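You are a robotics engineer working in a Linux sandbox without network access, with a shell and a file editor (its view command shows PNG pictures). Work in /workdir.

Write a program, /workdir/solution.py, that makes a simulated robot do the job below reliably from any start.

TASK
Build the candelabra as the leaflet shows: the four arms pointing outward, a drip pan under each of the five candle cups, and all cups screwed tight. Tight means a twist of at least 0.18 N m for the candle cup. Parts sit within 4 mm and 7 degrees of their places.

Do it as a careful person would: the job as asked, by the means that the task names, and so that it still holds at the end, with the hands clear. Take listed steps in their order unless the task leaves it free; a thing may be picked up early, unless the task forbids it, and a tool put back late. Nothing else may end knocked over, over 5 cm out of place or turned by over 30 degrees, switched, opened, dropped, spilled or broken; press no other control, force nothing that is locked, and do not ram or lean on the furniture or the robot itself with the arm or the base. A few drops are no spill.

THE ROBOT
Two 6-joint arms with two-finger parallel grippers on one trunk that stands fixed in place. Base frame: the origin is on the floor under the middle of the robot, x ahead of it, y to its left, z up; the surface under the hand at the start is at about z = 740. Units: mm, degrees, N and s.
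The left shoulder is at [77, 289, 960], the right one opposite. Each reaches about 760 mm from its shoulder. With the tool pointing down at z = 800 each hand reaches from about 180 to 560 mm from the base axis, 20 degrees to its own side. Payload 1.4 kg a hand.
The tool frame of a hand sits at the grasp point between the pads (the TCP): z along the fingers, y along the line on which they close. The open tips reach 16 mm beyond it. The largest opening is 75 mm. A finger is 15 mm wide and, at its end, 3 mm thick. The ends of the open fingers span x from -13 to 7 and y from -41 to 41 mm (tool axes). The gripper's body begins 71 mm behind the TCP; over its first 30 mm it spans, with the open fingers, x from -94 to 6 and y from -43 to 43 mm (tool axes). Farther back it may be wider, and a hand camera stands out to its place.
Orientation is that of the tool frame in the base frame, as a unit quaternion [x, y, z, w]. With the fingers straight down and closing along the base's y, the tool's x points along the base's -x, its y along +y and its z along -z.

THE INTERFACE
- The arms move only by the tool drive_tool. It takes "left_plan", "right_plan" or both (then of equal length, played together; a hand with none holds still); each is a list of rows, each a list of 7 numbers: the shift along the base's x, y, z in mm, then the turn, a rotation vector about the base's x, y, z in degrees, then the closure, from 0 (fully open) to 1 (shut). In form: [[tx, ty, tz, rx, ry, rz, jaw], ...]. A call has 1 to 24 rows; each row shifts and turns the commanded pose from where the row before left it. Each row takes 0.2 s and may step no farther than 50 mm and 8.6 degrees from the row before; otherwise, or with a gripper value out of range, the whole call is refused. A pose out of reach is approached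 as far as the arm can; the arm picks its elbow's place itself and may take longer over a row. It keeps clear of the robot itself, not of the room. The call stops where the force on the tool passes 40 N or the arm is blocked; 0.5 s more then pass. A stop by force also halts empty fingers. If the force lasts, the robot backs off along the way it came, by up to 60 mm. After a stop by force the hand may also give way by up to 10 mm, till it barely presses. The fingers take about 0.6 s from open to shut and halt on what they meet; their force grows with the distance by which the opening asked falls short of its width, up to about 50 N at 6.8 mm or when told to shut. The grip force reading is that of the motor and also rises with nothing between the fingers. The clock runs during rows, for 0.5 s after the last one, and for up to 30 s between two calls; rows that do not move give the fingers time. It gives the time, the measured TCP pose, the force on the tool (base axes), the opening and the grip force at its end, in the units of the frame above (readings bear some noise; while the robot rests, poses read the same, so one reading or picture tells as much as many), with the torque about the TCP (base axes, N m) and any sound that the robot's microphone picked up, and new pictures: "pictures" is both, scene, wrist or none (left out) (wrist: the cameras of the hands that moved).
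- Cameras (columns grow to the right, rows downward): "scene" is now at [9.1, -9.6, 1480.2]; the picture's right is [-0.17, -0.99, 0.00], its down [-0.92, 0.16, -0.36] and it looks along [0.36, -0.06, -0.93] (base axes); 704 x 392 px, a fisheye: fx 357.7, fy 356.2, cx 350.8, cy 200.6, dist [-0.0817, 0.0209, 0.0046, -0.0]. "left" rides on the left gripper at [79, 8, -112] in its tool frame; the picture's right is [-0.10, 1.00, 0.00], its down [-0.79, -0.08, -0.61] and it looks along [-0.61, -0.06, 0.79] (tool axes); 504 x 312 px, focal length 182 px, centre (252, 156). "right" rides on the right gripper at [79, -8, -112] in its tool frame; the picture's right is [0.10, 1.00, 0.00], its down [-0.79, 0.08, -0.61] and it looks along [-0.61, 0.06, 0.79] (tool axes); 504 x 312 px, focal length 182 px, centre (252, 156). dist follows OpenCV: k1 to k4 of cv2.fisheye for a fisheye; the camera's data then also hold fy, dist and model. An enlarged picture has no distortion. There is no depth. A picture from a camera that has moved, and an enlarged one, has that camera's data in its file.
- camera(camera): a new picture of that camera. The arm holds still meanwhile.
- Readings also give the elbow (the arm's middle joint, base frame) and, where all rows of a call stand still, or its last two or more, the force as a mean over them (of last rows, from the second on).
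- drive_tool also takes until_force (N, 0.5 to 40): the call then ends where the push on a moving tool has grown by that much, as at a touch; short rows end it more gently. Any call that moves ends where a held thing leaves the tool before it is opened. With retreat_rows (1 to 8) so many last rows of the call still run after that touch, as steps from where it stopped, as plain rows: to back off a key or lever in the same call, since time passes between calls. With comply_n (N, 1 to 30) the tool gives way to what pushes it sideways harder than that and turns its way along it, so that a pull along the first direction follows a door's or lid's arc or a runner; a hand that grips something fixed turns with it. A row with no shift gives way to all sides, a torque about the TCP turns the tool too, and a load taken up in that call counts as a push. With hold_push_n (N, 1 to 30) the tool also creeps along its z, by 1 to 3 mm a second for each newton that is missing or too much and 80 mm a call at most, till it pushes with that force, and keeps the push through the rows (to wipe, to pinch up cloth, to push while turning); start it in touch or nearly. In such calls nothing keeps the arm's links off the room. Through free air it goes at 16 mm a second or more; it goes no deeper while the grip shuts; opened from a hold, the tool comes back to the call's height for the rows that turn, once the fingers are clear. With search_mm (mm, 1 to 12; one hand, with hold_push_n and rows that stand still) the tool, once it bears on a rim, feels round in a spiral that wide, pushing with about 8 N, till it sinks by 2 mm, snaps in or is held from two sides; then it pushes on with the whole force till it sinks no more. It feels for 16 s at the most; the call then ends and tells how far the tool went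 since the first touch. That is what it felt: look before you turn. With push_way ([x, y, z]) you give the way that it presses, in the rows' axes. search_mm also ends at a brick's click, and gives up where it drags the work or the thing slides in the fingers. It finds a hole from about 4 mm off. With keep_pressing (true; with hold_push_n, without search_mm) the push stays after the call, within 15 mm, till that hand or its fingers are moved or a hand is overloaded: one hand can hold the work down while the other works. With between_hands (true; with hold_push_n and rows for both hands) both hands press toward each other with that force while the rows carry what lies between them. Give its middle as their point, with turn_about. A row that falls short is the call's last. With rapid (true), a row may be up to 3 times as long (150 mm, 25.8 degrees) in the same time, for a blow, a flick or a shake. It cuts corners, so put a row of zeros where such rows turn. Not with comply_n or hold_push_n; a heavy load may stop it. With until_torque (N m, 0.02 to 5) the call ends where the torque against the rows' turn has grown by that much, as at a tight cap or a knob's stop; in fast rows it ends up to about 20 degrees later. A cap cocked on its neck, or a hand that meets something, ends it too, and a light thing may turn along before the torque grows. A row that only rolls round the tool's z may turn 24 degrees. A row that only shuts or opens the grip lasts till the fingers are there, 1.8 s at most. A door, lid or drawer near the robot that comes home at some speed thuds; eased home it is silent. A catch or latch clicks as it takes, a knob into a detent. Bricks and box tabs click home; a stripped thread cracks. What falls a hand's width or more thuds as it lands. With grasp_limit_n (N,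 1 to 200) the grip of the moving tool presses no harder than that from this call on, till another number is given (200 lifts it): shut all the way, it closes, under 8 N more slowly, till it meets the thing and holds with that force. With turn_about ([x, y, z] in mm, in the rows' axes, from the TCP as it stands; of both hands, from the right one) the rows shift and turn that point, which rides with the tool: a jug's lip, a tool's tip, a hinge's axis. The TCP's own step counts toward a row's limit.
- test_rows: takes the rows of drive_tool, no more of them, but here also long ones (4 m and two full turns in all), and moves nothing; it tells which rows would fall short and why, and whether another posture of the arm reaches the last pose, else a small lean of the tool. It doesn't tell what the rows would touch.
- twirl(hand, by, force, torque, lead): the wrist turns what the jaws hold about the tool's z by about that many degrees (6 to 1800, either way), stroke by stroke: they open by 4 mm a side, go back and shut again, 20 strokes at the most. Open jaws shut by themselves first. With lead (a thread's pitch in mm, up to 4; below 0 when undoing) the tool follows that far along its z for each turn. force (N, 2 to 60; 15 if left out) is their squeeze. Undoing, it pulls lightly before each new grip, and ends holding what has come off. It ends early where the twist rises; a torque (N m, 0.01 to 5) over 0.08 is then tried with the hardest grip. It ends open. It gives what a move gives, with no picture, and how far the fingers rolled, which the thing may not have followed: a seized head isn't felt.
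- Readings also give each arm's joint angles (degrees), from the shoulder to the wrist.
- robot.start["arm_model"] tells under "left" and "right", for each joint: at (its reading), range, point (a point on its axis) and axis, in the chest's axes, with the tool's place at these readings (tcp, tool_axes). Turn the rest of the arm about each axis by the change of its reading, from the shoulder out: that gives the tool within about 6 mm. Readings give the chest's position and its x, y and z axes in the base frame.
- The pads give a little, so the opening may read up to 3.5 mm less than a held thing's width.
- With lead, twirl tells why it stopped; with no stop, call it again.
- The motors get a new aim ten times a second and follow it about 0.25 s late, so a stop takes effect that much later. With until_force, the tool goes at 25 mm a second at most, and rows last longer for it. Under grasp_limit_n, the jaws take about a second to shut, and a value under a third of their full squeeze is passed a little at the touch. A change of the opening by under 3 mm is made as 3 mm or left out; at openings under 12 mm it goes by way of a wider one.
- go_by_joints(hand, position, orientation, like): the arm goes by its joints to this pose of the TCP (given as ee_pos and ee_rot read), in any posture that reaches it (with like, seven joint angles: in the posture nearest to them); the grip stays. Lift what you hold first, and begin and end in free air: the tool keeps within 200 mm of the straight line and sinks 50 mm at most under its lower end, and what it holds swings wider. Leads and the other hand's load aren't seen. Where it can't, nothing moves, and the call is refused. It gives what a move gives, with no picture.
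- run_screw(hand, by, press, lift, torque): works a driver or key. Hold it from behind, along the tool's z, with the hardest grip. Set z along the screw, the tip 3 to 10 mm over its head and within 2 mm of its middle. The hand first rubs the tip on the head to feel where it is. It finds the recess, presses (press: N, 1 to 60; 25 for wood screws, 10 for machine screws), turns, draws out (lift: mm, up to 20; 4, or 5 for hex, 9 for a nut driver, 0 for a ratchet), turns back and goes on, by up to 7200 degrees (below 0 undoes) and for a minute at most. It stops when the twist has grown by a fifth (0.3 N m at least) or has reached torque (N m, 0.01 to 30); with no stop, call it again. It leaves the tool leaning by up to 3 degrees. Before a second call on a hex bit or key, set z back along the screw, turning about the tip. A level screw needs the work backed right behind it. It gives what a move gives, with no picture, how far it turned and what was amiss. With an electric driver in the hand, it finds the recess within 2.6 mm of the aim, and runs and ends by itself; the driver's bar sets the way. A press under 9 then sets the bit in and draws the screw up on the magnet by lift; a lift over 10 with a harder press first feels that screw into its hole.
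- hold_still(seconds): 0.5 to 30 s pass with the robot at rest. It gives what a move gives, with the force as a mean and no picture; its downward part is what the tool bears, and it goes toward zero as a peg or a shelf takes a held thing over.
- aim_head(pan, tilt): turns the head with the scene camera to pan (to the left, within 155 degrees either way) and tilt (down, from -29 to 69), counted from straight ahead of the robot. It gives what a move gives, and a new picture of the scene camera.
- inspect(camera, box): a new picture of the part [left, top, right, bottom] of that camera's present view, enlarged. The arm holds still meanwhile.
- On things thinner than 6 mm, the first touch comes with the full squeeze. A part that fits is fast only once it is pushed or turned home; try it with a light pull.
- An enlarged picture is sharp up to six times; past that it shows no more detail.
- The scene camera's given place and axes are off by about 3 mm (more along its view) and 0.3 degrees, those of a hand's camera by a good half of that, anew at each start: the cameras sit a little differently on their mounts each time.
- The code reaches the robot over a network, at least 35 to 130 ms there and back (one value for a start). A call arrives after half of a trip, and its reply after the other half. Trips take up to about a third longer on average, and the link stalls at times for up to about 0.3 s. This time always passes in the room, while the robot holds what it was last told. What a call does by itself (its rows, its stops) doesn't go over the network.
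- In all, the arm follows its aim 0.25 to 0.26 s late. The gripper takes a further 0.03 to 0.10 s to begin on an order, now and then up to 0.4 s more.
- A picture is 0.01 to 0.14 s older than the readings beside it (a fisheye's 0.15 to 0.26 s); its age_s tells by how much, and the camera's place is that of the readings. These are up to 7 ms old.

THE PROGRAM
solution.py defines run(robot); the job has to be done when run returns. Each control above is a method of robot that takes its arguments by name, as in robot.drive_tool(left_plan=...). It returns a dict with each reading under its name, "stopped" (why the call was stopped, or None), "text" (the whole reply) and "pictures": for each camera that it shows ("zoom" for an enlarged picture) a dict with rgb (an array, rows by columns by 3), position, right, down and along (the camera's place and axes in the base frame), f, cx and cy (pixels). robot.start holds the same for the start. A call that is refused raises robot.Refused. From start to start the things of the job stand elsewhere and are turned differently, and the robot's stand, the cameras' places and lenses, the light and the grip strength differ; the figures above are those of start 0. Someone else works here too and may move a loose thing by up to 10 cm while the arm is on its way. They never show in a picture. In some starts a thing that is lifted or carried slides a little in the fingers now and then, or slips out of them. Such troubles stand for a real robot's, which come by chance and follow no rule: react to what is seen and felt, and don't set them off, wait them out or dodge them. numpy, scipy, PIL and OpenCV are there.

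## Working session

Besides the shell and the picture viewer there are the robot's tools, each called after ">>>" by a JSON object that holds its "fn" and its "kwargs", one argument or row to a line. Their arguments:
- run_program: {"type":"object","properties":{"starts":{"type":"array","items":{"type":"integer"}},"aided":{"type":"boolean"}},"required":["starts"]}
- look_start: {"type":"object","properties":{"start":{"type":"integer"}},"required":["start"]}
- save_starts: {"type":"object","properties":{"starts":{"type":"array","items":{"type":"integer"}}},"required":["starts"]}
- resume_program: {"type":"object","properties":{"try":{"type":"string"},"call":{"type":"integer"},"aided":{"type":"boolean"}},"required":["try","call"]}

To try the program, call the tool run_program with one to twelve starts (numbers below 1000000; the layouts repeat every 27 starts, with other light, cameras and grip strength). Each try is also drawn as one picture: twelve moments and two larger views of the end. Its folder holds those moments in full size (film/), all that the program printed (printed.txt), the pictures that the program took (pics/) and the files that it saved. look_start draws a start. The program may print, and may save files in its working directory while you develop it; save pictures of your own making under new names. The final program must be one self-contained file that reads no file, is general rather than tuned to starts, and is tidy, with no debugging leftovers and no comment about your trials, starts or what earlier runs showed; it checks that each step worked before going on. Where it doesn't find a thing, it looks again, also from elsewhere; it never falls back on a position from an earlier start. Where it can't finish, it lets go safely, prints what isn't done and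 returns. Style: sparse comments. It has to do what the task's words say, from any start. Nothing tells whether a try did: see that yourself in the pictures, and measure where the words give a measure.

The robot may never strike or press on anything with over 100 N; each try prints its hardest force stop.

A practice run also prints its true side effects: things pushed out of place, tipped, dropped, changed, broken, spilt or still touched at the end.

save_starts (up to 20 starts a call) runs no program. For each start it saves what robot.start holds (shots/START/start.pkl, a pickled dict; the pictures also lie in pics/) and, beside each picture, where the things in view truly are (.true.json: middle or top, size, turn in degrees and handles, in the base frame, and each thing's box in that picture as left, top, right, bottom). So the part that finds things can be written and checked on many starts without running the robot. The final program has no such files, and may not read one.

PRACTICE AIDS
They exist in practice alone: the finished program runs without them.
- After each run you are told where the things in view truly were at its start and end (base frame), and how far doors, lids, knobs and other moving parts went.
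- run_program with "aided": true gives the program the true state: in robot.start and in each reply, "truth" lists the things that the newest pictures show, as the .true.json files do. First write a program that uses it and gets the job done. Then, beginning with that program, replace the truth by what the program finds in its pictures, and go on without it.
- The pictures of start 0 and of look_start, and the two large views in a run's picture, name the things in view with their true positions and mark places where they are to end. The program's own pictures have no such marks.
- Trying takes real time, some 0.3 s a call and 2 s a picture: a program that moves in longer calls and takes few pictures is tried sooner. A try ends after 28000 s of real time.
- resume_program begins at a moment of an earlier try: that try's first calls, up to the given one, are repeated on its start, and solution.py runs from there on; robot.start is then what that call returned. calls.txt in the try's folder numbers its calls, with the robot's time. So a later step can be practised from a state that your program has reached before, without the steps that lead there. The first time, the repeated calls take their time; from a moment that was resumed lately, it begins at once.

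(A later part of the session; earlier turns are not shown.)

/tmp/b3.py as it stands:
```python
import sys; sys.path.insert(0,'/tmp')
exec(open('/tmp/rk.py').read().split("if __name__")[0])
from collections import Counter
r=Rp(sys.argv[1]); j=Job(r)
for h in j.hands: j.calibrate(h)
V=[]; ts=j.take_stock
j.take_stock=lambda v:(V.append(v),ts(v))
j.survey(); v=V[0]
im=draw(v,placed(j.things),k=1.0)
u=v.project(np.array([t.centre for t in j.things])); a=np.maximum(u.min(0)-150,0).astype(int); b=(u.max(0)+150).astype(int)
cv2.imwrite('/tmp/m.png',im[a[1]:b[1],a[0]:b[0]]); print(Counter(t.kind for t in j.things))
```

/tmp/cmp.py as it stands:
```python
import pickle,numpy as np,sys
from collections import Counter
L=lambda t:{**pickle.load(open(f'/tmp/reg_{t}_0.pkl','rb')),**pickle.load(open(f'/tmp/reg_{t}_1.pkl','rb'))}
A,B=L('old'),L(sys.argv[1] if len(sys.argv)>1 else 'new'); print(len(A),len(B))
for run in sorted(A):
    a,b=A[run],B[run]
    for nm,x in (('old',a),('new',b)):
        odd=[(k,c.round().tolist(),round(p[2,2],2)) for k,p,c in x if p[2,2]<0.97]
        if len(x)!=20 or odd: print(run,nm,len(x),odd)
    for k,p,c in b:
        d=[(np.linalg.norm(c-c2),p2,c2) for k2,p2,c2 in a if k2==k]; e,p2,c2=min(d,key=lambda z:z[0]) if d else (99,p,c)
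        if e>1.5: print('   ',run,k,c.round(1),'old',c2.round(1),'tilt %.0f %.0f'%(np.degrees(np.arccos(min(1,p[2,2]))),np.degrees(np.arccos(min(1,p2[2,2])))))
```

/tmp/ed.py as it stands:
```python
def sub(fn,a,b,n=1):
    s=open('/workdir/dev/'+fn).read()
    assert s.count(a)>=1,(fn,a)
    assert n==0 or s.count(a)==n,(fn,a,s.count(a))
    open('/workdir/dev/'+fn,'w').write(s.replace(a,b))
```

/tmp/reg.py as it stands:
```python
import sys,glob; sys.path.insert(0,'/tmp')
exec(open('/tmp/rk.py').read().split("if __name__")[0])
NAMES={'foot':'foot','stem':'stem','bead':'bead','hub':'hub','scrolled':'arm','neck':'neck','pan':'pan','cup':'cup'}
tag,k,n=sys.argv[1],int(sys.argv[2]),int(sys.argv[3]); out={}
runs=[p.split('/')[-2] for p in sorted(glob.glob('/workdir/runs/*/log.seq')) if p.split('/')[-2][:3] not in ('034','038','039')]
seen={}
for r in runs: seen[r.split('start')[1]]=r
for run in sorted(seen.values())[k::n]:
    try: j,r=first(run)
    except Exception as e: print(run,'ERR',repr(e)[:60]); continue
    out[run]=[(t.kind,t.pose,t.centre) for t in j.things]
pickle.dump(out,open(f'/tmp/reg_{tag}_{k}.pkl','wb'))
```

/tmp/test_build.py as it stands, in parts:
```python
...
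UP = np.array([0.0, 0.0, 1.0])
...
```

```bash
cd /workdir/dev; cat finder.py; cat job.py
```

```text
COUNTS = {"foot": 1, "stem": 1, "bead": 1, "hub": 1, "arm": 4, "neck": 1, "pan": 5, "cup": 5, "rack": 1}
LEAFLET_HEIGHT, LEAFLET_LEAN = 300.0, 15.0
RACK_TOP, RACK_RISE = 18.0, 7.0
ON_TABLE = spread([4, 4, 0.2], [0.1, 0.1, 6])
LYING = spread([4, 4, 1.5], [5, 5, 8])
PROPPED = spread([4, 4, 4], [9, 9, 8])


def resting(kind, down):
    """The pose in which a part rests on the table with that side down."""
    shape = SHAPES[kind]
    planes = ConvexHull(shape.p - shape.middle).equations
    face = planes[np.argmax(planes[:, :3] @ down / -planes[:, 3])]
    r = Rot.align_vectors([-UP], [face[:3]])[0].as_matrix()
    return pose(r, -r @ shape.middle - face[3] * UP)


def postures():
    """The ways in which parts may be found: kind, pose about the middle, doubt, and turns to try."""
    centred = {kind: pose(np.eye(3), shape.middle * [-1, -1, 0]) for kind, shape in SHAPES.items()}
    turns = {"arm": range(0, 360, 10), "rack": range(0, 180, 6)}
    usual = [(kind, centred[kind], ON_TABLE, turns.get(kind, [0])) for kind in SHAPES]
    usual += [("hub", pose(rz(turn), [0, 0, 0]), spread([4, 4, 0.2], [0.1, 0.1, 12]), [0]) for turn in (22, 45, 67)]
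    odd = [("arm", resting("arm", [0, side, 0]), LYING, range(0, 360, 10)) for side in (1, -1)]
    odd += [(kind, resting(kind, [0, 1, 0]), LYING, range(0, 360, 15)) for kind in ("cup", "stem", "neck", "hub")]
    odd += [(kind, resting(kind, UP), ON_TABLE, [0]) for kind in ("cup", "pan")]
    tilts = [(pitch, 0, 33) for pitch in (-10, 0, 10)] + list(itertools.product((-14, 14), (-112, -68, 68, 112), [20]))
    propped = [("arm", pose(ry(pitch) @ rot(np.radians([roll, 0, 0])), z * UP) @ pose(np.eye(3), -SHAPES["arm"].middle),
                PROPPED, range(0, 360, 10)) for pitch, roll, z in tilts]
    return usual, odd, propped


def over_rack(rack, points):
    return (np.abs(apply(inv(rack), points)[..., :2]) < [51, 81]).all(-1)


USUAL, ODD, ON_RACK = postures()
Sighting = namedtuple("Sighting", "kind pose doubt rank")


class Finder:
    """Finds the table and what is on it in one large picture, by colour and outline."""

    def __init__(self, view):
        self.view = view
        self.k = min(1.0, 0.8 / view.scale(view.ground(view.size / 2, TABLE)))
        small = cv2.resize(view.rgb, None, fx=self.k, fy=self.k, interpolation=cv2.INTER_AREA)
        r, g, b = np.moveaxis(cv2.GaussianBlur(small.astype(np.float32), (0, 0), 0.6), 2, 0)
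        self.light = r + g + b + 20
        self.warmth, self.green = (r - b) / self.light, (g - r) / self.light
        cloth = self.green > 0.5 * np.percentile(self.green, 92)
        self.cloth = [np.median(a[cloth]) for a in (self.light, self.warmth, self.green)]
        self.weights = None

    def pixels(self, p):
        return (self.view.project(p) + 0.5) * self.k - 0.5

    def ground(self, u, z=TABLE):
        return self.view.ground((np.array(u, float) + 0.5) / self.k - 0.5, z)

    def area(self, points):
        mask = np.zeros(self.light.shape, np.uint8)
        return cv2.fillConvexPoly(mask, cv2.convexHull(self.pixels(points).clip(-2e4, 2e4).round().astype(np.int32)), 1) > 0

    def outline(self, mask, size):
        """The convex outline of the mask's largest patch."""
        mask = cv2.morphologyEx(mask.astype(np.uint8), cv2.MORPH_OPEN, np.ones((size, size), np.uint8))
        patches = cv2.findContours(mask, cv2.RETR_EXTERNAL, cv2.CHAIN_APPROX_SIMPLE)[0]
        return cv2.approxPolyDP(cv2.convexHull(max(patches, key=cv2.contourArea)), 3, True)[:, 0] if patches else None

    def furniture(self):
        """The table's outline and points on the leaflet."""
        table = self.ground(self.outline(cv2.blur(self.green, (5, 5)) > 0.45 * self.cloth[2], 7))
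        paper = (self.light > 1.7 * self.cloth[0]) & (self.warmth < self.cloth[1] + 0.095) & self.area(table)
        corners = self.outline(ndimage.binary_closing(ndimage.binary_opening(paper, np.ones((5, 5))), np.ones((3, 61))), 9)
        if corners is None:
            return table, np.zeros((0, 3))
        corners = self.ground(corners)
        a, b = max(zip(corners, np.roll(corners, 1, 0)), key=lambda e: abs(e[0][1] - e[1][1]) - 2 * max(e[0][0], e[1][0]))
        back = np.cross(b - a, UP) / np.linalg.norm(b - a) * np.sign(b[1] - a[1])
        rise = LEAFLET_HEIGHT * (np.cos(np.radians(LEAFLET_LEAN)) * UP + np.sin(np.radians(LEAFLET_LEAN)) * back)
        return table, np.array([a + s * (b - a) + t * rise for s in np.linspace(0, 1, 36) for t in np.linspace(0, 1, 25)])

    def stencil(self, shape, t):
        """The shape's silhouette and the corner of its box."""
        meshes = [self.pixels(apply(t, m[:, ::max(1, m.shape[1] // 12)])) for m in shape.meshes]
        every = np.vstack([m.reshape(-1, 2) for m in meshes])
        corner = np.floor(every.min(0)).astype(int)
        mask = np.zeros((np.ceil(every.max(0)).astype(int) + 1 - corner)[::-1], np.float32)
        for mesh in meshes:
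            mesh = np.round(mesh - corner).astype(np.int32)
            for i in range(len(mesh) - 1):
                cv2.fillConvexPoly(mask, cv2.convexHull(mesh[i:i + 2].reshape(-1, 2)), 1)
        return mask, corner

    def covered(self, shape, t):
        mask, corner = self.stencil(shape, t)
        return cv2.warpAffine(mask, np.c_[np.eye(2), corner].astype(float), self.light.shape[::-1]) > 0

    def prepare(self, table, leaflet):
        """Weighs each pixel: 1 for a part, -1 for bare table and 0 where it cannot tell."""
        tint = np.abs(self.warmth - self.cloth[1])
        part = (tint > 0.075) | (self.light > 2.4 * self.cloth[0])
        self.weights = np.where(part, 1, np.where(tint < 0.05, -1, 0)).astype(np.float32)
        self.weights[~self.area(table) | (self.light < 22)] = 0
        if len(leaflet):
            self.weights[cv2.dilate(self.area(leaflet).astype(np.uint8), np.ones((7, 7), np.uint8)) > 0] = 0

    def gone(self, shape, t):
        mask = self.covered(shape, t)
        return (self.weights[mask] < 0).sum() > 0.3 * mask.sum()

    def explain(self, kind, t):
        mask = self.covered(SHAPES[kind], t)
        if not mask.any():
            return
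        self.weights[(cv2.dilate(mask.astype(np.uint8), np.ones((5, 5), np.uint8)) > 0) & (self.weights > 0)] = 0
        if kind == "rack":
            lit = ndimage.binary_erosion(mask & (self.light > 0.55 * np.median(self.light[mask])))
            green, warmth = (a[lit] - np.median(a[lit]) for a in (self.green, self.warmth))
            unlike = np.hypot(green / 0.015, warmth / 0.04)
            self.weights[lit] = np.where(unlike > 1, 1, np.where(unlike < 0.6, -0.5, 0))

    def guesses(self, box, ways):
        """For each posture its best silhouette matches near the box: score, kind, pose and doubt."""
        middle = box[:2] + box[2:] / 2
        found = []
        for kind, rest, doubt, turns in ways:
            shape, scores = SHAPES[kind], []
            height = TABLE + apply(rest, shape.middle)[2]
            place = self.ground(middle, height)
            for turn in turns:
                t = pose(rz(turn), [*place[:2], TABLE]) @ rest
                mask, corner = self.stencil(shape, t)
                size = np.array(mask.shape[::-1])
                low = np.minimum(box[:2], box[:2] + box[2:] - size) - size // 5
                span = np.maximum(box[2:], 2 * size - box[2:]) + 2 * (size // 5)
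                window = cv2.warpAffine(self.weights, np.c_[np.eye(2), -low].astype(float), tuple(map(int, span)))
                _, score, _, at = cv2.minMaxLoc(cv2.matchTemplate(window, mask, cv2.TM_CCORR))
                t[:3, 3] += self.ground(middle + low + at - corner, height) - place
                scores.append((score - 0.15 * mask.sum(), kind, t, doubt))
            peaks = [s for i, s in enumerate(scores) if s[0] >= max(scores[i - 1][0], scores[(i + 1) % len(scores)][0])]
            found += sorted(peaks, key=lambda s: -s[0])[:2]
        return found

    def racked(self, kind, t, doubt, others):
        """A guess's pose and doubt; what is seen over the rack rests on it, nearer to the eye."""
        cloud, ray = apply(t, SHAPES[kind].cloud), self.view.at[:3, 3] - t[:3, 3]
        for over in (over_rack(at, cloud) for shape, at in others if shape is SHAPES["rack"] and kind not in ("rack", "foot")):
            if over.mean() > 0.3:
                slotted = kind == "arm" and t[2, 2] > 0.9
                sunk = TABLE + (RACK_RISE - t[2, 3] if slotted else RACK_TOP - np.percentile(cloud[over, 2], 3))
                return moved(t, ray / ray[2] * max(0, sunk)), PROPPED
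            if over.any() and kind == "arm":
                return t, PROPPED
        return t, doubt

    def identify(self, guesses, others):
        best, top = None, max((g[0] for g in guesses), default=0)
        for score, kind, t, doubt in sorted(guesses, key=lambda g: -g[0])[:8]:
            if score > max(0.6 * top, 40):
                shape, t = SHAPES[kind], self.racked(kind, t, doubt, others)[0]
                fit = locate(self.view, [(shape, t)], apply(t, shape.middle), doubt, others, 2)
                rank = fit.quality + 0.3 * (score / top - 1)
                if not best or rank > best.rank:
                    best = Sighting(kind, *self.racked(kind, fit.move @ t, doubt, others), rank)
        return best

    def search(self, known):
        """Sightings of whatever the known things, as pairs of kind and pose, leave unexplained."""
        found, known = [], list(known)
        for kind, t in sorted(known, key=lambda k: k[0] != "rack"):
            self.explain(kind, t)
        for _ in range(40):
            solid = cv2.morphologyEx((self.weights > 0).astype(np.uint8), cv2.MORPH_OPEN, np.ones((2, 2), np.uint8))
            count, labels, stats, _ = cv2.connectedComponentsWithStats(cv2.dilate(solid, np.ones((5, 5), np.uint8)))
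            patch = 1 + np.argmax(np.r_[stats[1:, 4], 0])
            if patch == count or stats[patch, 4] < 280:
                break
            box = stats[patch, :4]
            place = self.ground(box[:2] + box[2:] / 2)
            size = stats[patch, 4] / (self.k * self.view.scale(place)) ** 2
            others = [(SHAPES[kind], t) for kind, t in known if np.linalg.norm(t[:2, 3] - place[:2]) < 200]
            by_rack = any(shape is SHAPES["rack"] and np.linalg.norm(t[:2, 3] - place[:2]) < 125 for shape, t in others)
            guesses = self.guesses(box, [w for w in USUAL if size > {"rack": 6000, "foot": 2500}.get(w[0], 0)])
            best = self.identify(guesses, others)
            if not best or best.rank < 0.75:
                more = self.identify(self.guesses(box, ODD + ON_RACK * by_rack), others)
                if more and (not best or more.rank > best.rank + 0.03):
                    best = more
            before = (self.weights > 0).sum()
            if best and best.rank > 0.5:
                found.append(best)
                known.append(best[:2])
                self.explain(*best[:2])
            if before - (self.weights > 0).sum() < 30:
                self.weights[labels == patch] = 0
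        return found


# How much room the building needs round the foot's axis while a part of each kind is still to be fetched.
ELBOW_ROOM = {"stem": 80, "bead": 80, "hub": 80, "arm": 95, "neck": 120, "pan": 120, "cup": 120, "rack": 70}
NUDGES = 1.8 * np.array([0 * X, 0 * X, X, -X, Y, -Y])
PITCH, TIGHT, BRACE = 1.0, 0.21, 3.5
AWKWARD, ATTEMPTS, SHOVE = 30, 12, 70
SHUT = np.zeros(7)


def undone(rows):
    """Rows that let go of a cup and turn back."""
    return [np.r_[np.zeros(6), 41], *(-row for row in rows[::-1]), np.zeros(6)]


@contextmanager
def supposed(thing, local):
    kept, thing.local = thing.local, local
    yield
    thing.local = kept


class Job(Bench):
    def __init__(self, robot):
        super().__init__(robot)
        self.seats = []

    def persist(self, step, *arguments):
        """Repeats a step, taking stock anew after each trouble."""
        self.spare = 1.0
        for attempt in itertools.count():
            try:
                if attempt:
                    self.recover()
                return step(*arguments)
            except (Failed, self.robot.Refused):
                if attempt == ATTEMPTS:
                    raise
                for hand in self.hands:
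                    hand.spurned.append(hand.goal)
                    hand.goal = np.eye(4)

    def empty(self, hand):
        """Sets down what the hand still holds, the way up that it was found."""
        thing = hand.held
        if thing and thing.built:
            self.stand(hand, 30)
        elif thing and hand.gripping:
            hand.move(raised(hand.pose, 20))
            self.put_down(hand, self.free_spots(thing, hand.found))
        elif thing:
            hand.held = None
            self.things.remove(thing)

    def recover(self):
        for hand in self.hands:
            self.empty(hand)
        for seat in self.seats:
            if seat.done:
                seat.take(seat.thing, 0)
        self.survey()

    def find(self, kind):
        """The loose parts of a kind; looks again, also from the hands, if there are none."""
        for hand in [None, *self.hands]:
            if self.loose(kind):
                break
            if hand:
                self.park(hand)
                view = hand.camera.panorama(AREA, 3)
                view.blind = self.blind
                self.take_stock(view)
            else:
                self.survey()
        if not self.loose(kind):
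            raise Failed(f"no {kind} was found")
        return self.loose(kind)

    def begin(self):
        self.foot = self.find("foot")[0]
        self.foot.built = True
        self.site = min((np.array([x, y, TABLE]) for x in range(300, 600, 15) for y in range(-105, 106, 15)), key=self.site_cost)
        for hand in self.hands:
            self.park(hand)
            if not self.look(hand.camera, self.foot, 70):
                raise Failed("the foot was not in its place")
            for thing in sorted(self.loose(), key=lambda t: np.linalg.norm(t.centre - self.site - [60, 0, 0]))[:6]:
                self.look(hand.camera, thing, 25)

    def intrudes(self, points, kind, site):
        """Which points are in the way of the foot going to the site, or of the building there."""
        start, p = self.foot.pose[:2, 3] - site[:2], points[:, :2] - site[:2]
        along = np.clip(p @ start / (start @ start + 1e-6), 0, 1)[:, None] * start
        ahead = p @ start < start @ start
        return (np.linalg.norm(p, axis=1) < ELBOW_ROOM[kind]) | ahead & (np.linalg.norm(p - along, axis=1) < 70)

    def in_the_way(self, site):
        return [t for t in self.loose(*ELBOW_ROOM) if self.intrudes(t.cloud, t.kind, site).any()]

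    def site_cost(self, site):
        """Weighs the reach to the far cups against the parts that would have to be moved."""
        reach = max(np.linalg.norm(site[:2] + [54, 54 * h.sign] - h.chain.point[0, :2]) for h in self.hands)
        moves = sum({"rack": 100, "arm": 3}.get(t.kind, 1.2) for t in self.in_the_way(site))
< truncated lines 304-488 >
...not all(seen):
            seen.append(self.sight(self.scene, seat, thing))
        return seat.offset(thing) if any(seen) else None

    def watch(self, hand, seat, busy):
        """Posts the other hand where it sees the seat, and finds the work with both."""
        focus = np.vstack([seat.mouth + 12 * SPINS[::4, :3, 0] + z * UP for z in (-12, 4, 14)])
        self.park(self.other(hand), busy, focus)
        self.shake()
        points = np.vstack([t.cloud for t in self.work()])
        if not any([self.see_work(self.picture(h.camera, points, 12)) for h in (self.other(hand), hand)]):
            raise Failed("the foot was not in its place")

    def join(self, seat, thing):
        """Takes in that the seat goes along with a thing that is on it."""
        self.shake()
        thing.loosen(spread(0.5, 0.5))
        point = thing.pose[:3, 3]
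        info = np.diag([6.0, 6, 0, 0, 0, 0])
        error = np.r_[apply(seat.pose, seat.offset(thing)[1] * UP) - point, 0, 0, 0]
        self.belief.update(self.relative(thing, seat.parent, point)[0], info, info @ error)

    def sink(self, hand, seat, drop):
        """Lowers a part that has gone on, to its seat or to the height drop, and works it past any snag."""
        thing = hand.held
        for circles in ((1.2, 2), (1.6, 2.4), (2, 2.8), ()):
            goal = raised(hand.pose, (drop if drop > 1 else seat.rest - 3) - seat.offset(thing)[1])
            hand.lower(goal, 6 if seat.kind == "arm" else 3.5)
            if seat.offset(thing)[1] < drop + seat.rest + 6 or not hand.gripping:
                self.join(seat, thing)
                return True
            hand.lower(raised(hand.pose, -5), circles=circles)
        return False

    def insert(self, hand, seat):
        """Brings the held part onto its seat, or as far down the rod as the hand can go."""
        thing = hand.held
        end, opening = self.ending(hand, seat.goal())
        drop, tool = (inv(seat.pose) @ end)[2, 3], end @ inv(thing.local)

        def aim(height, nudge=0):
            t = seat.pose
            r = aligned(tool @ thing.local, t[:3, 2])[:3, :3] if thing.shape.round else t[:3, :3]
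            return pose(r, apply(t, height * UP) + nudge) @ inv(thing.local)

        space = Space(hand, self.obstacles(thing))
        lookouts = [aim(seat.entry + up, out * seat.pose[:3, 0]) for up in (30, 45, 60, 75) for out in (0, 14)]
        lookouts = [t for t in lookouts if hand.reaches(raised(t, 6))] or [aim(seat.entry + 20)]
        self.travel(hand, max(lookouts, key=lambda t: space.gap(t, hand.width, hand.width, 17)), None, [tool])
        self.check_hold(hand)
        turns = (0, 25, 50) if seat.kind == "cup" else (0,)
        self.watch(hand, seat, [aim(seat.entry + 7), *(swung(tool, end, -turn) for turn in turns)])
        self.sight(hand.camera, seat)
        stopped = hand.move(aim(seat.entry + 25), aim(seat.entry + 7))
        for nudge in NUDGES:
            if stopped or not hand.settle(aim(seat.entry + 7), 1.5):
                raise Failed(f"the {thing.kind} met something over its seat")
            self.check_hold(hand)
            if not self.measure(hand, seat, thing, spread(0.3, 0.5)):
                continue
            hand.move(aim(seat.entry + 3, nudge))
            hand.tare()
            hand.lower(aim(max(seat.entry - 6.5, seat.rest - 0.2), nudge), circles=(2, 2.8, 3.6))
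            self.shake()
            offset = self.measure(hand, seat, thing, spread(1, 2))
            if not hand.gripping:
                return opening
            if offset and offset[0] < (2.2 if seat.rest else 4.5) and offset[1] < max(seat.entry - 4, seat.rest + 1.3):
                if self.sink(hand, seat, drop):
                    return opening
            hand.relax()
            hand.move(raised(hand.pose, seat.entry + 14 - seat.offset(thing)[1]))
            self.shake()
        raise Failed(f"the {thing.kind} would not go on")

    def seated(self, hand, seat, low, high):
        """Whether the seat's thing is seen on it, between these heights."""
        self.shake()
        offset = self.measure(hand, seat, seat.thing, spread([0.5, 0.5, 3], 1.5))
        fine = offset and offset[0] < 2.5 and low < offset[1] < high and offset[2] < 7
        seat.take(seat.thing, np.clip(offset[1], 0, seat.rest) if fine else seat.rest)
        return fine

    def mount(self, hand, seat):
        """Puts the held part on its seat, lets go and checks that it is there."""
        thing = hand.held
        try:
            opening = self.insert(hand, seat)
        except Failed:
            # What slips out right over its seat may have landed on it.
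            if not hand.gripping and seat.offset(thing)[0] < 15:
                hand.held = None
                seat.take(thing, seat.rest)
            raise
        if seat.kind == "cup":
            hand.move(*(raised(swung(hand.pose, seat.pose, -deg), -0.5) for deg in range(10, 51, 10)), deg=10, rapid=True)
        rise = np.clip(seat.entry + 30 - seat.offset(thing)[1], 32, 110)
        seat.take(thing, seat.rest)
        self.release(hand, opening, rise)
        if not self.seated(hand, seat, -3, seat.rest + 2.5):
            raise Failed(f"the {thing.kind} was not seen on its seat")

    def hangs(self, seat):
        """Whether the seat's thing is seen caught above its place."""
        thing = seat.thing
        tries = [(thing.pose, spread(0.5, 0.7))]
        tries += [(raised(thing.pose, h), spread(2, 5)) for h in np.arange(2, seat.entry + 4, 4)]
        for hand in self.hands:
            view = self.picture(hand.camera, np.vstack([thing.cloud, thing.cloud + seat.entry * UP]), 15)
            if better := self.better_pose(view, thing, tries):
                thing.put(seat.parent, inv(seat.parent.pose) @ better[0], better[1])
                return self.see(view, thing)
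        return False

    def remount(self, seat):
        """Takes a part that hangs above its seat off and puts it on anew."""
        thing = seat.thing
        plan = self.plan(thing, [seat.goal()])[0]
        if not plan.hand:
            raise Failed(f"the {thing.kind} could not be taken again")
        self.take(thing, plan)
        thing.built, seat.thing = False, None
        plan.hand.move(raised(plan.hand.pose, seat.entry + 25 - seat.offset(thing)[1]), mm=5)
        self.mount(plan.hand, seat)

    def confirm(self, seat):
        """Looks again, from all sides, at a part that should be on its seat, and forgets it if it is gone."""
        seat.take(seat.thing, np.clip(seat.offset(seat.thing)[1], 0, seat.rest))
        for hand in self.hands:
            self.park(hand)
        self.watch(self.hands[0], seat, [self.hands[0].pose])
        self.sight(self.scene, seat, seat.thing)
        if self.seated(self.hands[0], seat, -3, seat.rest + 3):
            return
        if not self.hangs(seat):
            self.things.remove(seat.thing)
            seat.thing = None
            raise Failed(f"a {seat.kind} was not on its seat")
        self.remount(seat)

    def stroke(self, cup):
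        """The hand and the tool poses for the longest clear turn of a cup."""
        best, points = (-np.inf, None, None), self.obstacles(cup)
        for hand, lean in itertools.product(self.hands, range(10, 41, 5)):
            first = grasp_pose(apply(cup.pose, 25 * UP), 12, aligned(np.eye(4), cup.pose[:3, 2])[:3, 1], lean)
            tools = np.array([swung(first, cup.pose, -turn) for turn in TURNS])
            fine = hand.chain.room(hand.joints_for(tools)) > 3
            fine &= hand.chain.room(hand.joints_for(standoff(tools, 40))) > -3
            fine[fine] = [clearance(hand, t, points, 29, 42) > 3 for t in tools[fine]]
            for i in np.flatnonzero(fine):
                span = 10 * (np.argmin(np.r_[np.roll(fine, -i)[:18], False]) - 1)
                score = span - 1.5 * lean - 20 * (gap_between(hand.pose, cup.pose)[0] > 150)
                if span >= 40 and score > best[0]:
                    best = score, hand, [swung(tools[i], cup.pose, -turn) for turn in np.linspace(0, span, span // 24 + 2)]
        if not best[1]:
            raise Failed("no hand could turn a cup")
        return best[1:]

    def screw(self, seat):
        """Turns a cup down stroke by stroke and tightens it."""
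        cup = seat.thing
        hand, tools = self.stroke(cup)
        centre, middle, readings = cup.centre, len(tools) // 2, []
        self.travel(hand, standoff(tools[middle], 40), 42, tools)
        self.watch(hand, seat, [tools[middle], *tools])
        if not self.measure(hand, seat, cup, spread([0, 0, 1.5], 0)):
            raise Failed("a cup was not in its place")
        hand.move(*(moved(t, cup.centre - centre) for t in tools[middle:-1]), deg=8)
        for tool in tools[::-1]:
            hand.move(moved(tool, cup.centre - centre), deg=8)
            self.look(hand.camera, cup)
            readings.insert(0, hand.reading_for(moved(tool, cup.centre - centre)))
        hand.follow(readings[:1], 8, 4)
        rows = [row_between(a, b) for a, b in zip(readings, readings[1:])]
        # The twist on an outer cup would swing its arm round, so the hand braces against that.
        brace = np.r_[BRACE * seat.parent.pose[:3, 1] * (seat.parent.kind == "arm"), 0, 0, 0]
        tight = self.drive(hand, rows, seat.offset(cup)[1], brace)
        hand.move(*(pose(t[:3, :3], hand.pose[:3, 3] + t[:3, 3] - tools[0][:3, 3]) for t in tools[1:middle + 1]), deg=8)
        hand.move(standoff(hand.pose, 45))
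        seat.take(cup, 0)
        if not self.seated(hand, seat, -2.5, 1.8) or not tight:
            raise Failed("a cup was not tight")
        if seat.parent.kind == "arm":
            self.straighten(hand, cup, moved(tools[middle], -centre))

    def skew(self, hand, arm):
        """By how many degrees an arm is seen turned against the others."""
        arms = [t for t in self.work() if t.kind == "arm"]
        self.shake()
        for camera in (self.other(hand).camera, hand.camera):
            view = self.picture(camera, np.vstack([t.cloud for t in arms]), 30)
            for thing in self.work():
                self.see(view, thing, least=0.6)
        return np.median([wrapped(4 * (bearing(arm.pose[:3, 0]) - bearing(t.pose[:3, 0]))) / 4 for t in arms if t is not arm])

    def straighten(self, hand, cup, tool):
        """Swings an arm that gave way to the twist back in its socket, holding its cup too lightly to turn it."""
        arm = cup.parent
        for _ in range(3):
            skew = self.skew(hand, arm)
            if abs(skew) < 2.7:
                break
            if hand.move(standoff(moved(tool, cup.centre), 25), moved(tool, cup.centre), mm=8):
                raise Failed("the hand met something by a cup")
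            hand.grip(0, grasp_limit_n=10)
            hand.move(swung(hand.pose, arm.pose, -skew - 2.5 * np.sign(skew)), mm=1.5)
            self.release(hand, 42, 40)

    def drive(self, hand, rows, height, brace):
        """Works the stroke from its start till the cup is tight; ends there, open."""
        span, back = abs(np.sum(rows, 0)[5]), []
        sink = np.r_[0, 0, -PITCH * span / 360, 0, 0, 0]
        for turned_by in np.arange(span, 360 * (height + 3) / PITCH + span, span):
            if hand.play([*back, SHUT, rows[0] + sink, *rows[1:]], rapid=True, grasp_limit_n=24):
                raise Failed("a stroke was stopped")
            back, left = undone(rows), height - PITCH * turned_by / 360
            if left < 1.2 and hand.torque[2] > 0.1 or left < -1:
                for squeeze, steps, wanted in ((40, 5, TIGHT + 0.05), (60, 8, TIGHT)):
                    hand.play([*back, SHUT], rapid=True, grasp_limit_n=squeeze)
                    back, twist = [], self.tighten(hand, rows, brace, steps)
                    if twist > wanted:
                        return True
                    if twist < 0.1:
                        break
        hand.play(back, rapid=True)
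        return False

    def tighten(self, hand, rows, brace, most):
        """Turns the gripped cup in small steps, and tells by how much the twist passed that of the free hand."""
        steps, loaded, free = [row / 4 for row in rows for _ in range(4)], [0, 0], []
        steps[0] = steps[0] + brace
        while len(loaded) < min(most + 2, len(steps)) and sorted(loaded)[-2] < TIGHT + 0.09:
            hand.play([steps[len(loaded) - 2]])
            loaded.append(hand.torque[2])
        hand.grip(41)
        for step in steps[len(loaded) - 2:len(loaded)]:
            hand.play([step])
            free.append(hand.torque[2])
        hand.play(undone(steps[:len(loaded)])[1:], rapid=True)
        return sorted(loaded)[-2] - np.mean(free)

    def advance(self, seats):
        """Finishes one more of the seats."""
        seats = [seat for seat in seats if not seat.done]
        if np.linalg.norm(self.foot.pose[:3, 3] - self.site) > 18:
            self.bring_foot()
        if seat := next((seat for seat in seats if seat.thing), None):
            self.confirm(seat)
        else:
            thing, seat, plan = self.choose(seats)
            self.pick(thing, plan)
            self.mount(plan.hand, seat)
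        if seat.kind == "cup":
            self.screw(seat)
        seat.done = True

    def fill(self, kind, places):
        """Fills seats, each given by its parent, its pose there and its entry."""
        seats = [Seat(kind, *place) for place in places]
        self.seats += seats
        for _ in seats:
            self.persist(self.advance, seats)
        return [seat.thing for seat in seats]

    def thread(self, kind, height):
        return self.fill(kind, [(self.foot, raised(np.eye(4), height), ROD - height)])[0]

    def build(self):
        for hand in self.hands:
            self.calibrate(hand)
        self.persist(self.begin)
        self.persist(self.bring_foot)
        self.thread("stem", 34)
        self.thread("bead", 79)
        hub = self.thread("hub", 97)
        arms = self.fill("arm", [(hub, spin @ pose(np.eye(3), [SOCKET, 0, 2]), 24) for spin in SPINS[::9]])
        self.thread("neck", 130.4)
        self.thread("pan", 166.4)
        self.thread("cup", 171.1)
        for kind, height in (("pan", 40), ("cup", 44.7)):
            self.fill(kind, [(arm, pose(np.eye(3), [STUD, 0, height]), 52 - height) for arm in arms])


def run(robot):
    job = Job(robot)
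    try:
        job.build()
    except Exception as error:
        done = ["rack", "foot", *(seat.kind for seat in job.seats if seat.done)]
        missing = ", ".join(f"{n - done.count(kind)} {kind}" for kind, n in COUNTS.items() if done.count(kind) < n)
        print(f"Not done: {error}. Still to be fitted: {missing}.")
    for hand in job.hands:
        try:
            job.empty(hand)
            job.park(hand)
        except (Failed, robot.Refused) as error:
            print(f"The {hand.side} hand is not parked: {error}.")
```

```bash
cd /workdir/dev; python3 - <<'E'
exec(open('/tmp/ed.py').read())
sub('finder.py','''        back = np.cross(b - a, UP) / np.linalg.norm(b - a) * np.sign(b[1] - a[1])
        rise =''','''        way = (b - a) / np.linalg.norm(b - a)
        back = np.cross(way, UP) * np.sign(way[1])
        along = (corners[np.abs((corners - a) @ back) < 13] - a) @ way
        a, b = a + along.min() * way, a + along.max() * way
        rise =''')
E
./mk.sh; head -30 /tmp/rk.py; python3 /tmp/b3.py 028_start117; (OMP_NUM_THREADS=1 python3 /tmp/reg.py new 0 2 & OMP_NUM_THREADS=1 python3 /tmp/reg.py new 1 2; wait); python3 /tmp/cmp.py
```

```text
import sys; sys.path.insert(0,'/workdir/dev')
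from lg import *
use('hand','finder','plans','bench','job')
class Rp:
    Refused=KeyError
    def __init__(s,run):
        s.it=seq(f'/workdir/runs/{run}/log.seq'); s.start=unstrip(next(s.it)[2]); s.truth=None
    def __getattr__(s,n):
        def g(**k):
            e=next(s.it); assert e[0]==n,(e[0],n)
            if e[0]=='aim_head': s.truth=e[2].get('truth')
            return unstrip(e[2])
        return g
def first(run):
    r=Rp(run); j=Job(r)
    for h in j.hands: j.calibrate(h)
    j.survey(); return j,r
if __name__=='__main__':
  for run in sys.argv[1:]:
    j,r=first(run); rack=j.loose('rack')[0]
    for t in r.truth:
        if 'scroll' in t['name'] and t['centre'][2]>768:
            P=pose(rz(t['yaw']),t['centre'])@pose(np.eye(3),-SHAPES['arm'].middle)
            L=inv(rack.pose)@P
            print(run,'rack',rack.centre.round(),bearing(rack.pose[:3,0]).round(),'peg',L[:3,3].round(1),'finial',apply(L,np.array([STUD,0,0])).round(1),'yaw',bearing(L[:3,0]).round(),t['tilt'],t['centre'])
Counter({'cup': 5, 'pan': 5, 'arm': 4, 'bead': 1, 'rack': 1, 'hub': 1, 'stem': 1, 'foot': 1, 'neck': 1})
91 91
020_start9 old 20 [('arm', [326.0, 234.0, 747.0], np.float64(0.02))]
020_start9 new 20 [('arm', [326.0, 234.0, 747.0], np.float64(0.02))]
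021_start13 old 20 [('arm', [449.0, 119.0, 764.0], np.float64(-0.0))]
    021_start13 arm [404.  337.7 766. ] old [369.4 267.3 766. ] tilt 0 0
022_start36 old 20 [('arm', [318.0, 232.0, 746.0], np.float64(0.03))]
022_start36 new 20 [('arm', [318.0, 232.0, 746.0], np.float64(0.03))]
026_start63 old 20 [('arm', [319.0, 240.0, 747.0], np.float64(0.01))]
026_start63 new 20 [('arm', [319.0, 240.0, 747.0], np.float64(0.01))]
027_start90 old 20 [('arm', [318.0, 234.0, 746.0], np.float64(0.03))]
027_start90 new 20 [('arm', [318.0, 234.0, 746.0], np.float64(0.03))]
028_start117 old 19 [('arm', [324.0, 237.0, 746.0], np.float64(0.02))]
028_start117 new 20 [('arm', [324.0, 237.0, 746.0], np.float64(0.02))]
    028_start117 cup [605.9 -46.7 756.5] old [532.4 -64.4 756.5] tilt 0 0
    028_start96 arm [510.3 211.9 773.6] old [508.  210.9 777. ] tilt 1 0
040_start52 old 20 [('pan', [430.0, 91.0, 764.0], np.float64(-1.0))]
    040_start52 pan [439.3  10.  746.3] old [430.2  91.1 764.4] tilt 0 180
```

```bash
cd /workdir/dev; ./mk.sh; python3 /tmp/unused.py; awk 'length>130' ../solution.py; wc -l ../solution.py; grep -n "truth\|open(\|pickle\|imwrite\|print(" ../solution.py; cp ../solution.py clean_b.py; md5sum clean_b.py; mkdir -p old30; cp head.py kin.py shapes.py vision.py parts.py world.py hand.py finder.py plans.py bench.py job.py old30/; (timeout 400 python3 mock.py 15 2>&1 | tail -15); md5sum ../solution.py
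```

```text
never read: ['_', 'run']
2247 lines; longest 130 0 over 130; comments 13 docstrings 128
2246 ../solution.py
2240:        print(f"Not done: {error}. Still to be fitted: {missing}.")
2246:            print(f"The {hand.side} hand is not parked: {error}.")
4bfda1d87ad511ba8588e24c57af9ba4  clean_b.py
    !! gap -2.6 room 7 right [ 278. -244. 1117.] hand from [ 197. -239. 1035.] to [ 346. -240. 1109.] other [329. -23. 916.] ['armL30/7'] ['retire', 'run_along', 'run_along', 'follow']
    !! gap -2.4 room 22 left [330. 271. 985.] hand from [464. 260. 985.] to [330. 271. 985.] other [325.  71. 956.] ['cupR15/4'] ['retire', 'run_along', 'run_along', 'follow']
15 ok el 35 site [375.  15.] 963s robot 587 calls 56s cpu panR15/5> cupR10/5> cupR15/6> footL40/2 stemR44/6v40 beadL48/8v8 hubL20/2 armL30/3 armL30/7 armL20/12 armL42/16 neckL20/4 panR15/0 cupR20/4 (l 10 170) panR15/0 panR15/0 panR30/3 panR35/4 cupR10/4 (r 10 170) cupR15/4 (r 10 170) cupR15/4 (r 10 170) cupR35/7 (l 10 170)
   inside 77 risk,n,k,inside,lack [  6.6  28.3  12.5 204.8   0.2] rise inside [242. 242. 211. 242. 185. 212. 242. 185. 165. 185. 185. 185. 242. 243. 185. 185. 109. 242.]
4bfda1d87ad511ba8588e24c57af9ba4  ../solution.py
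```

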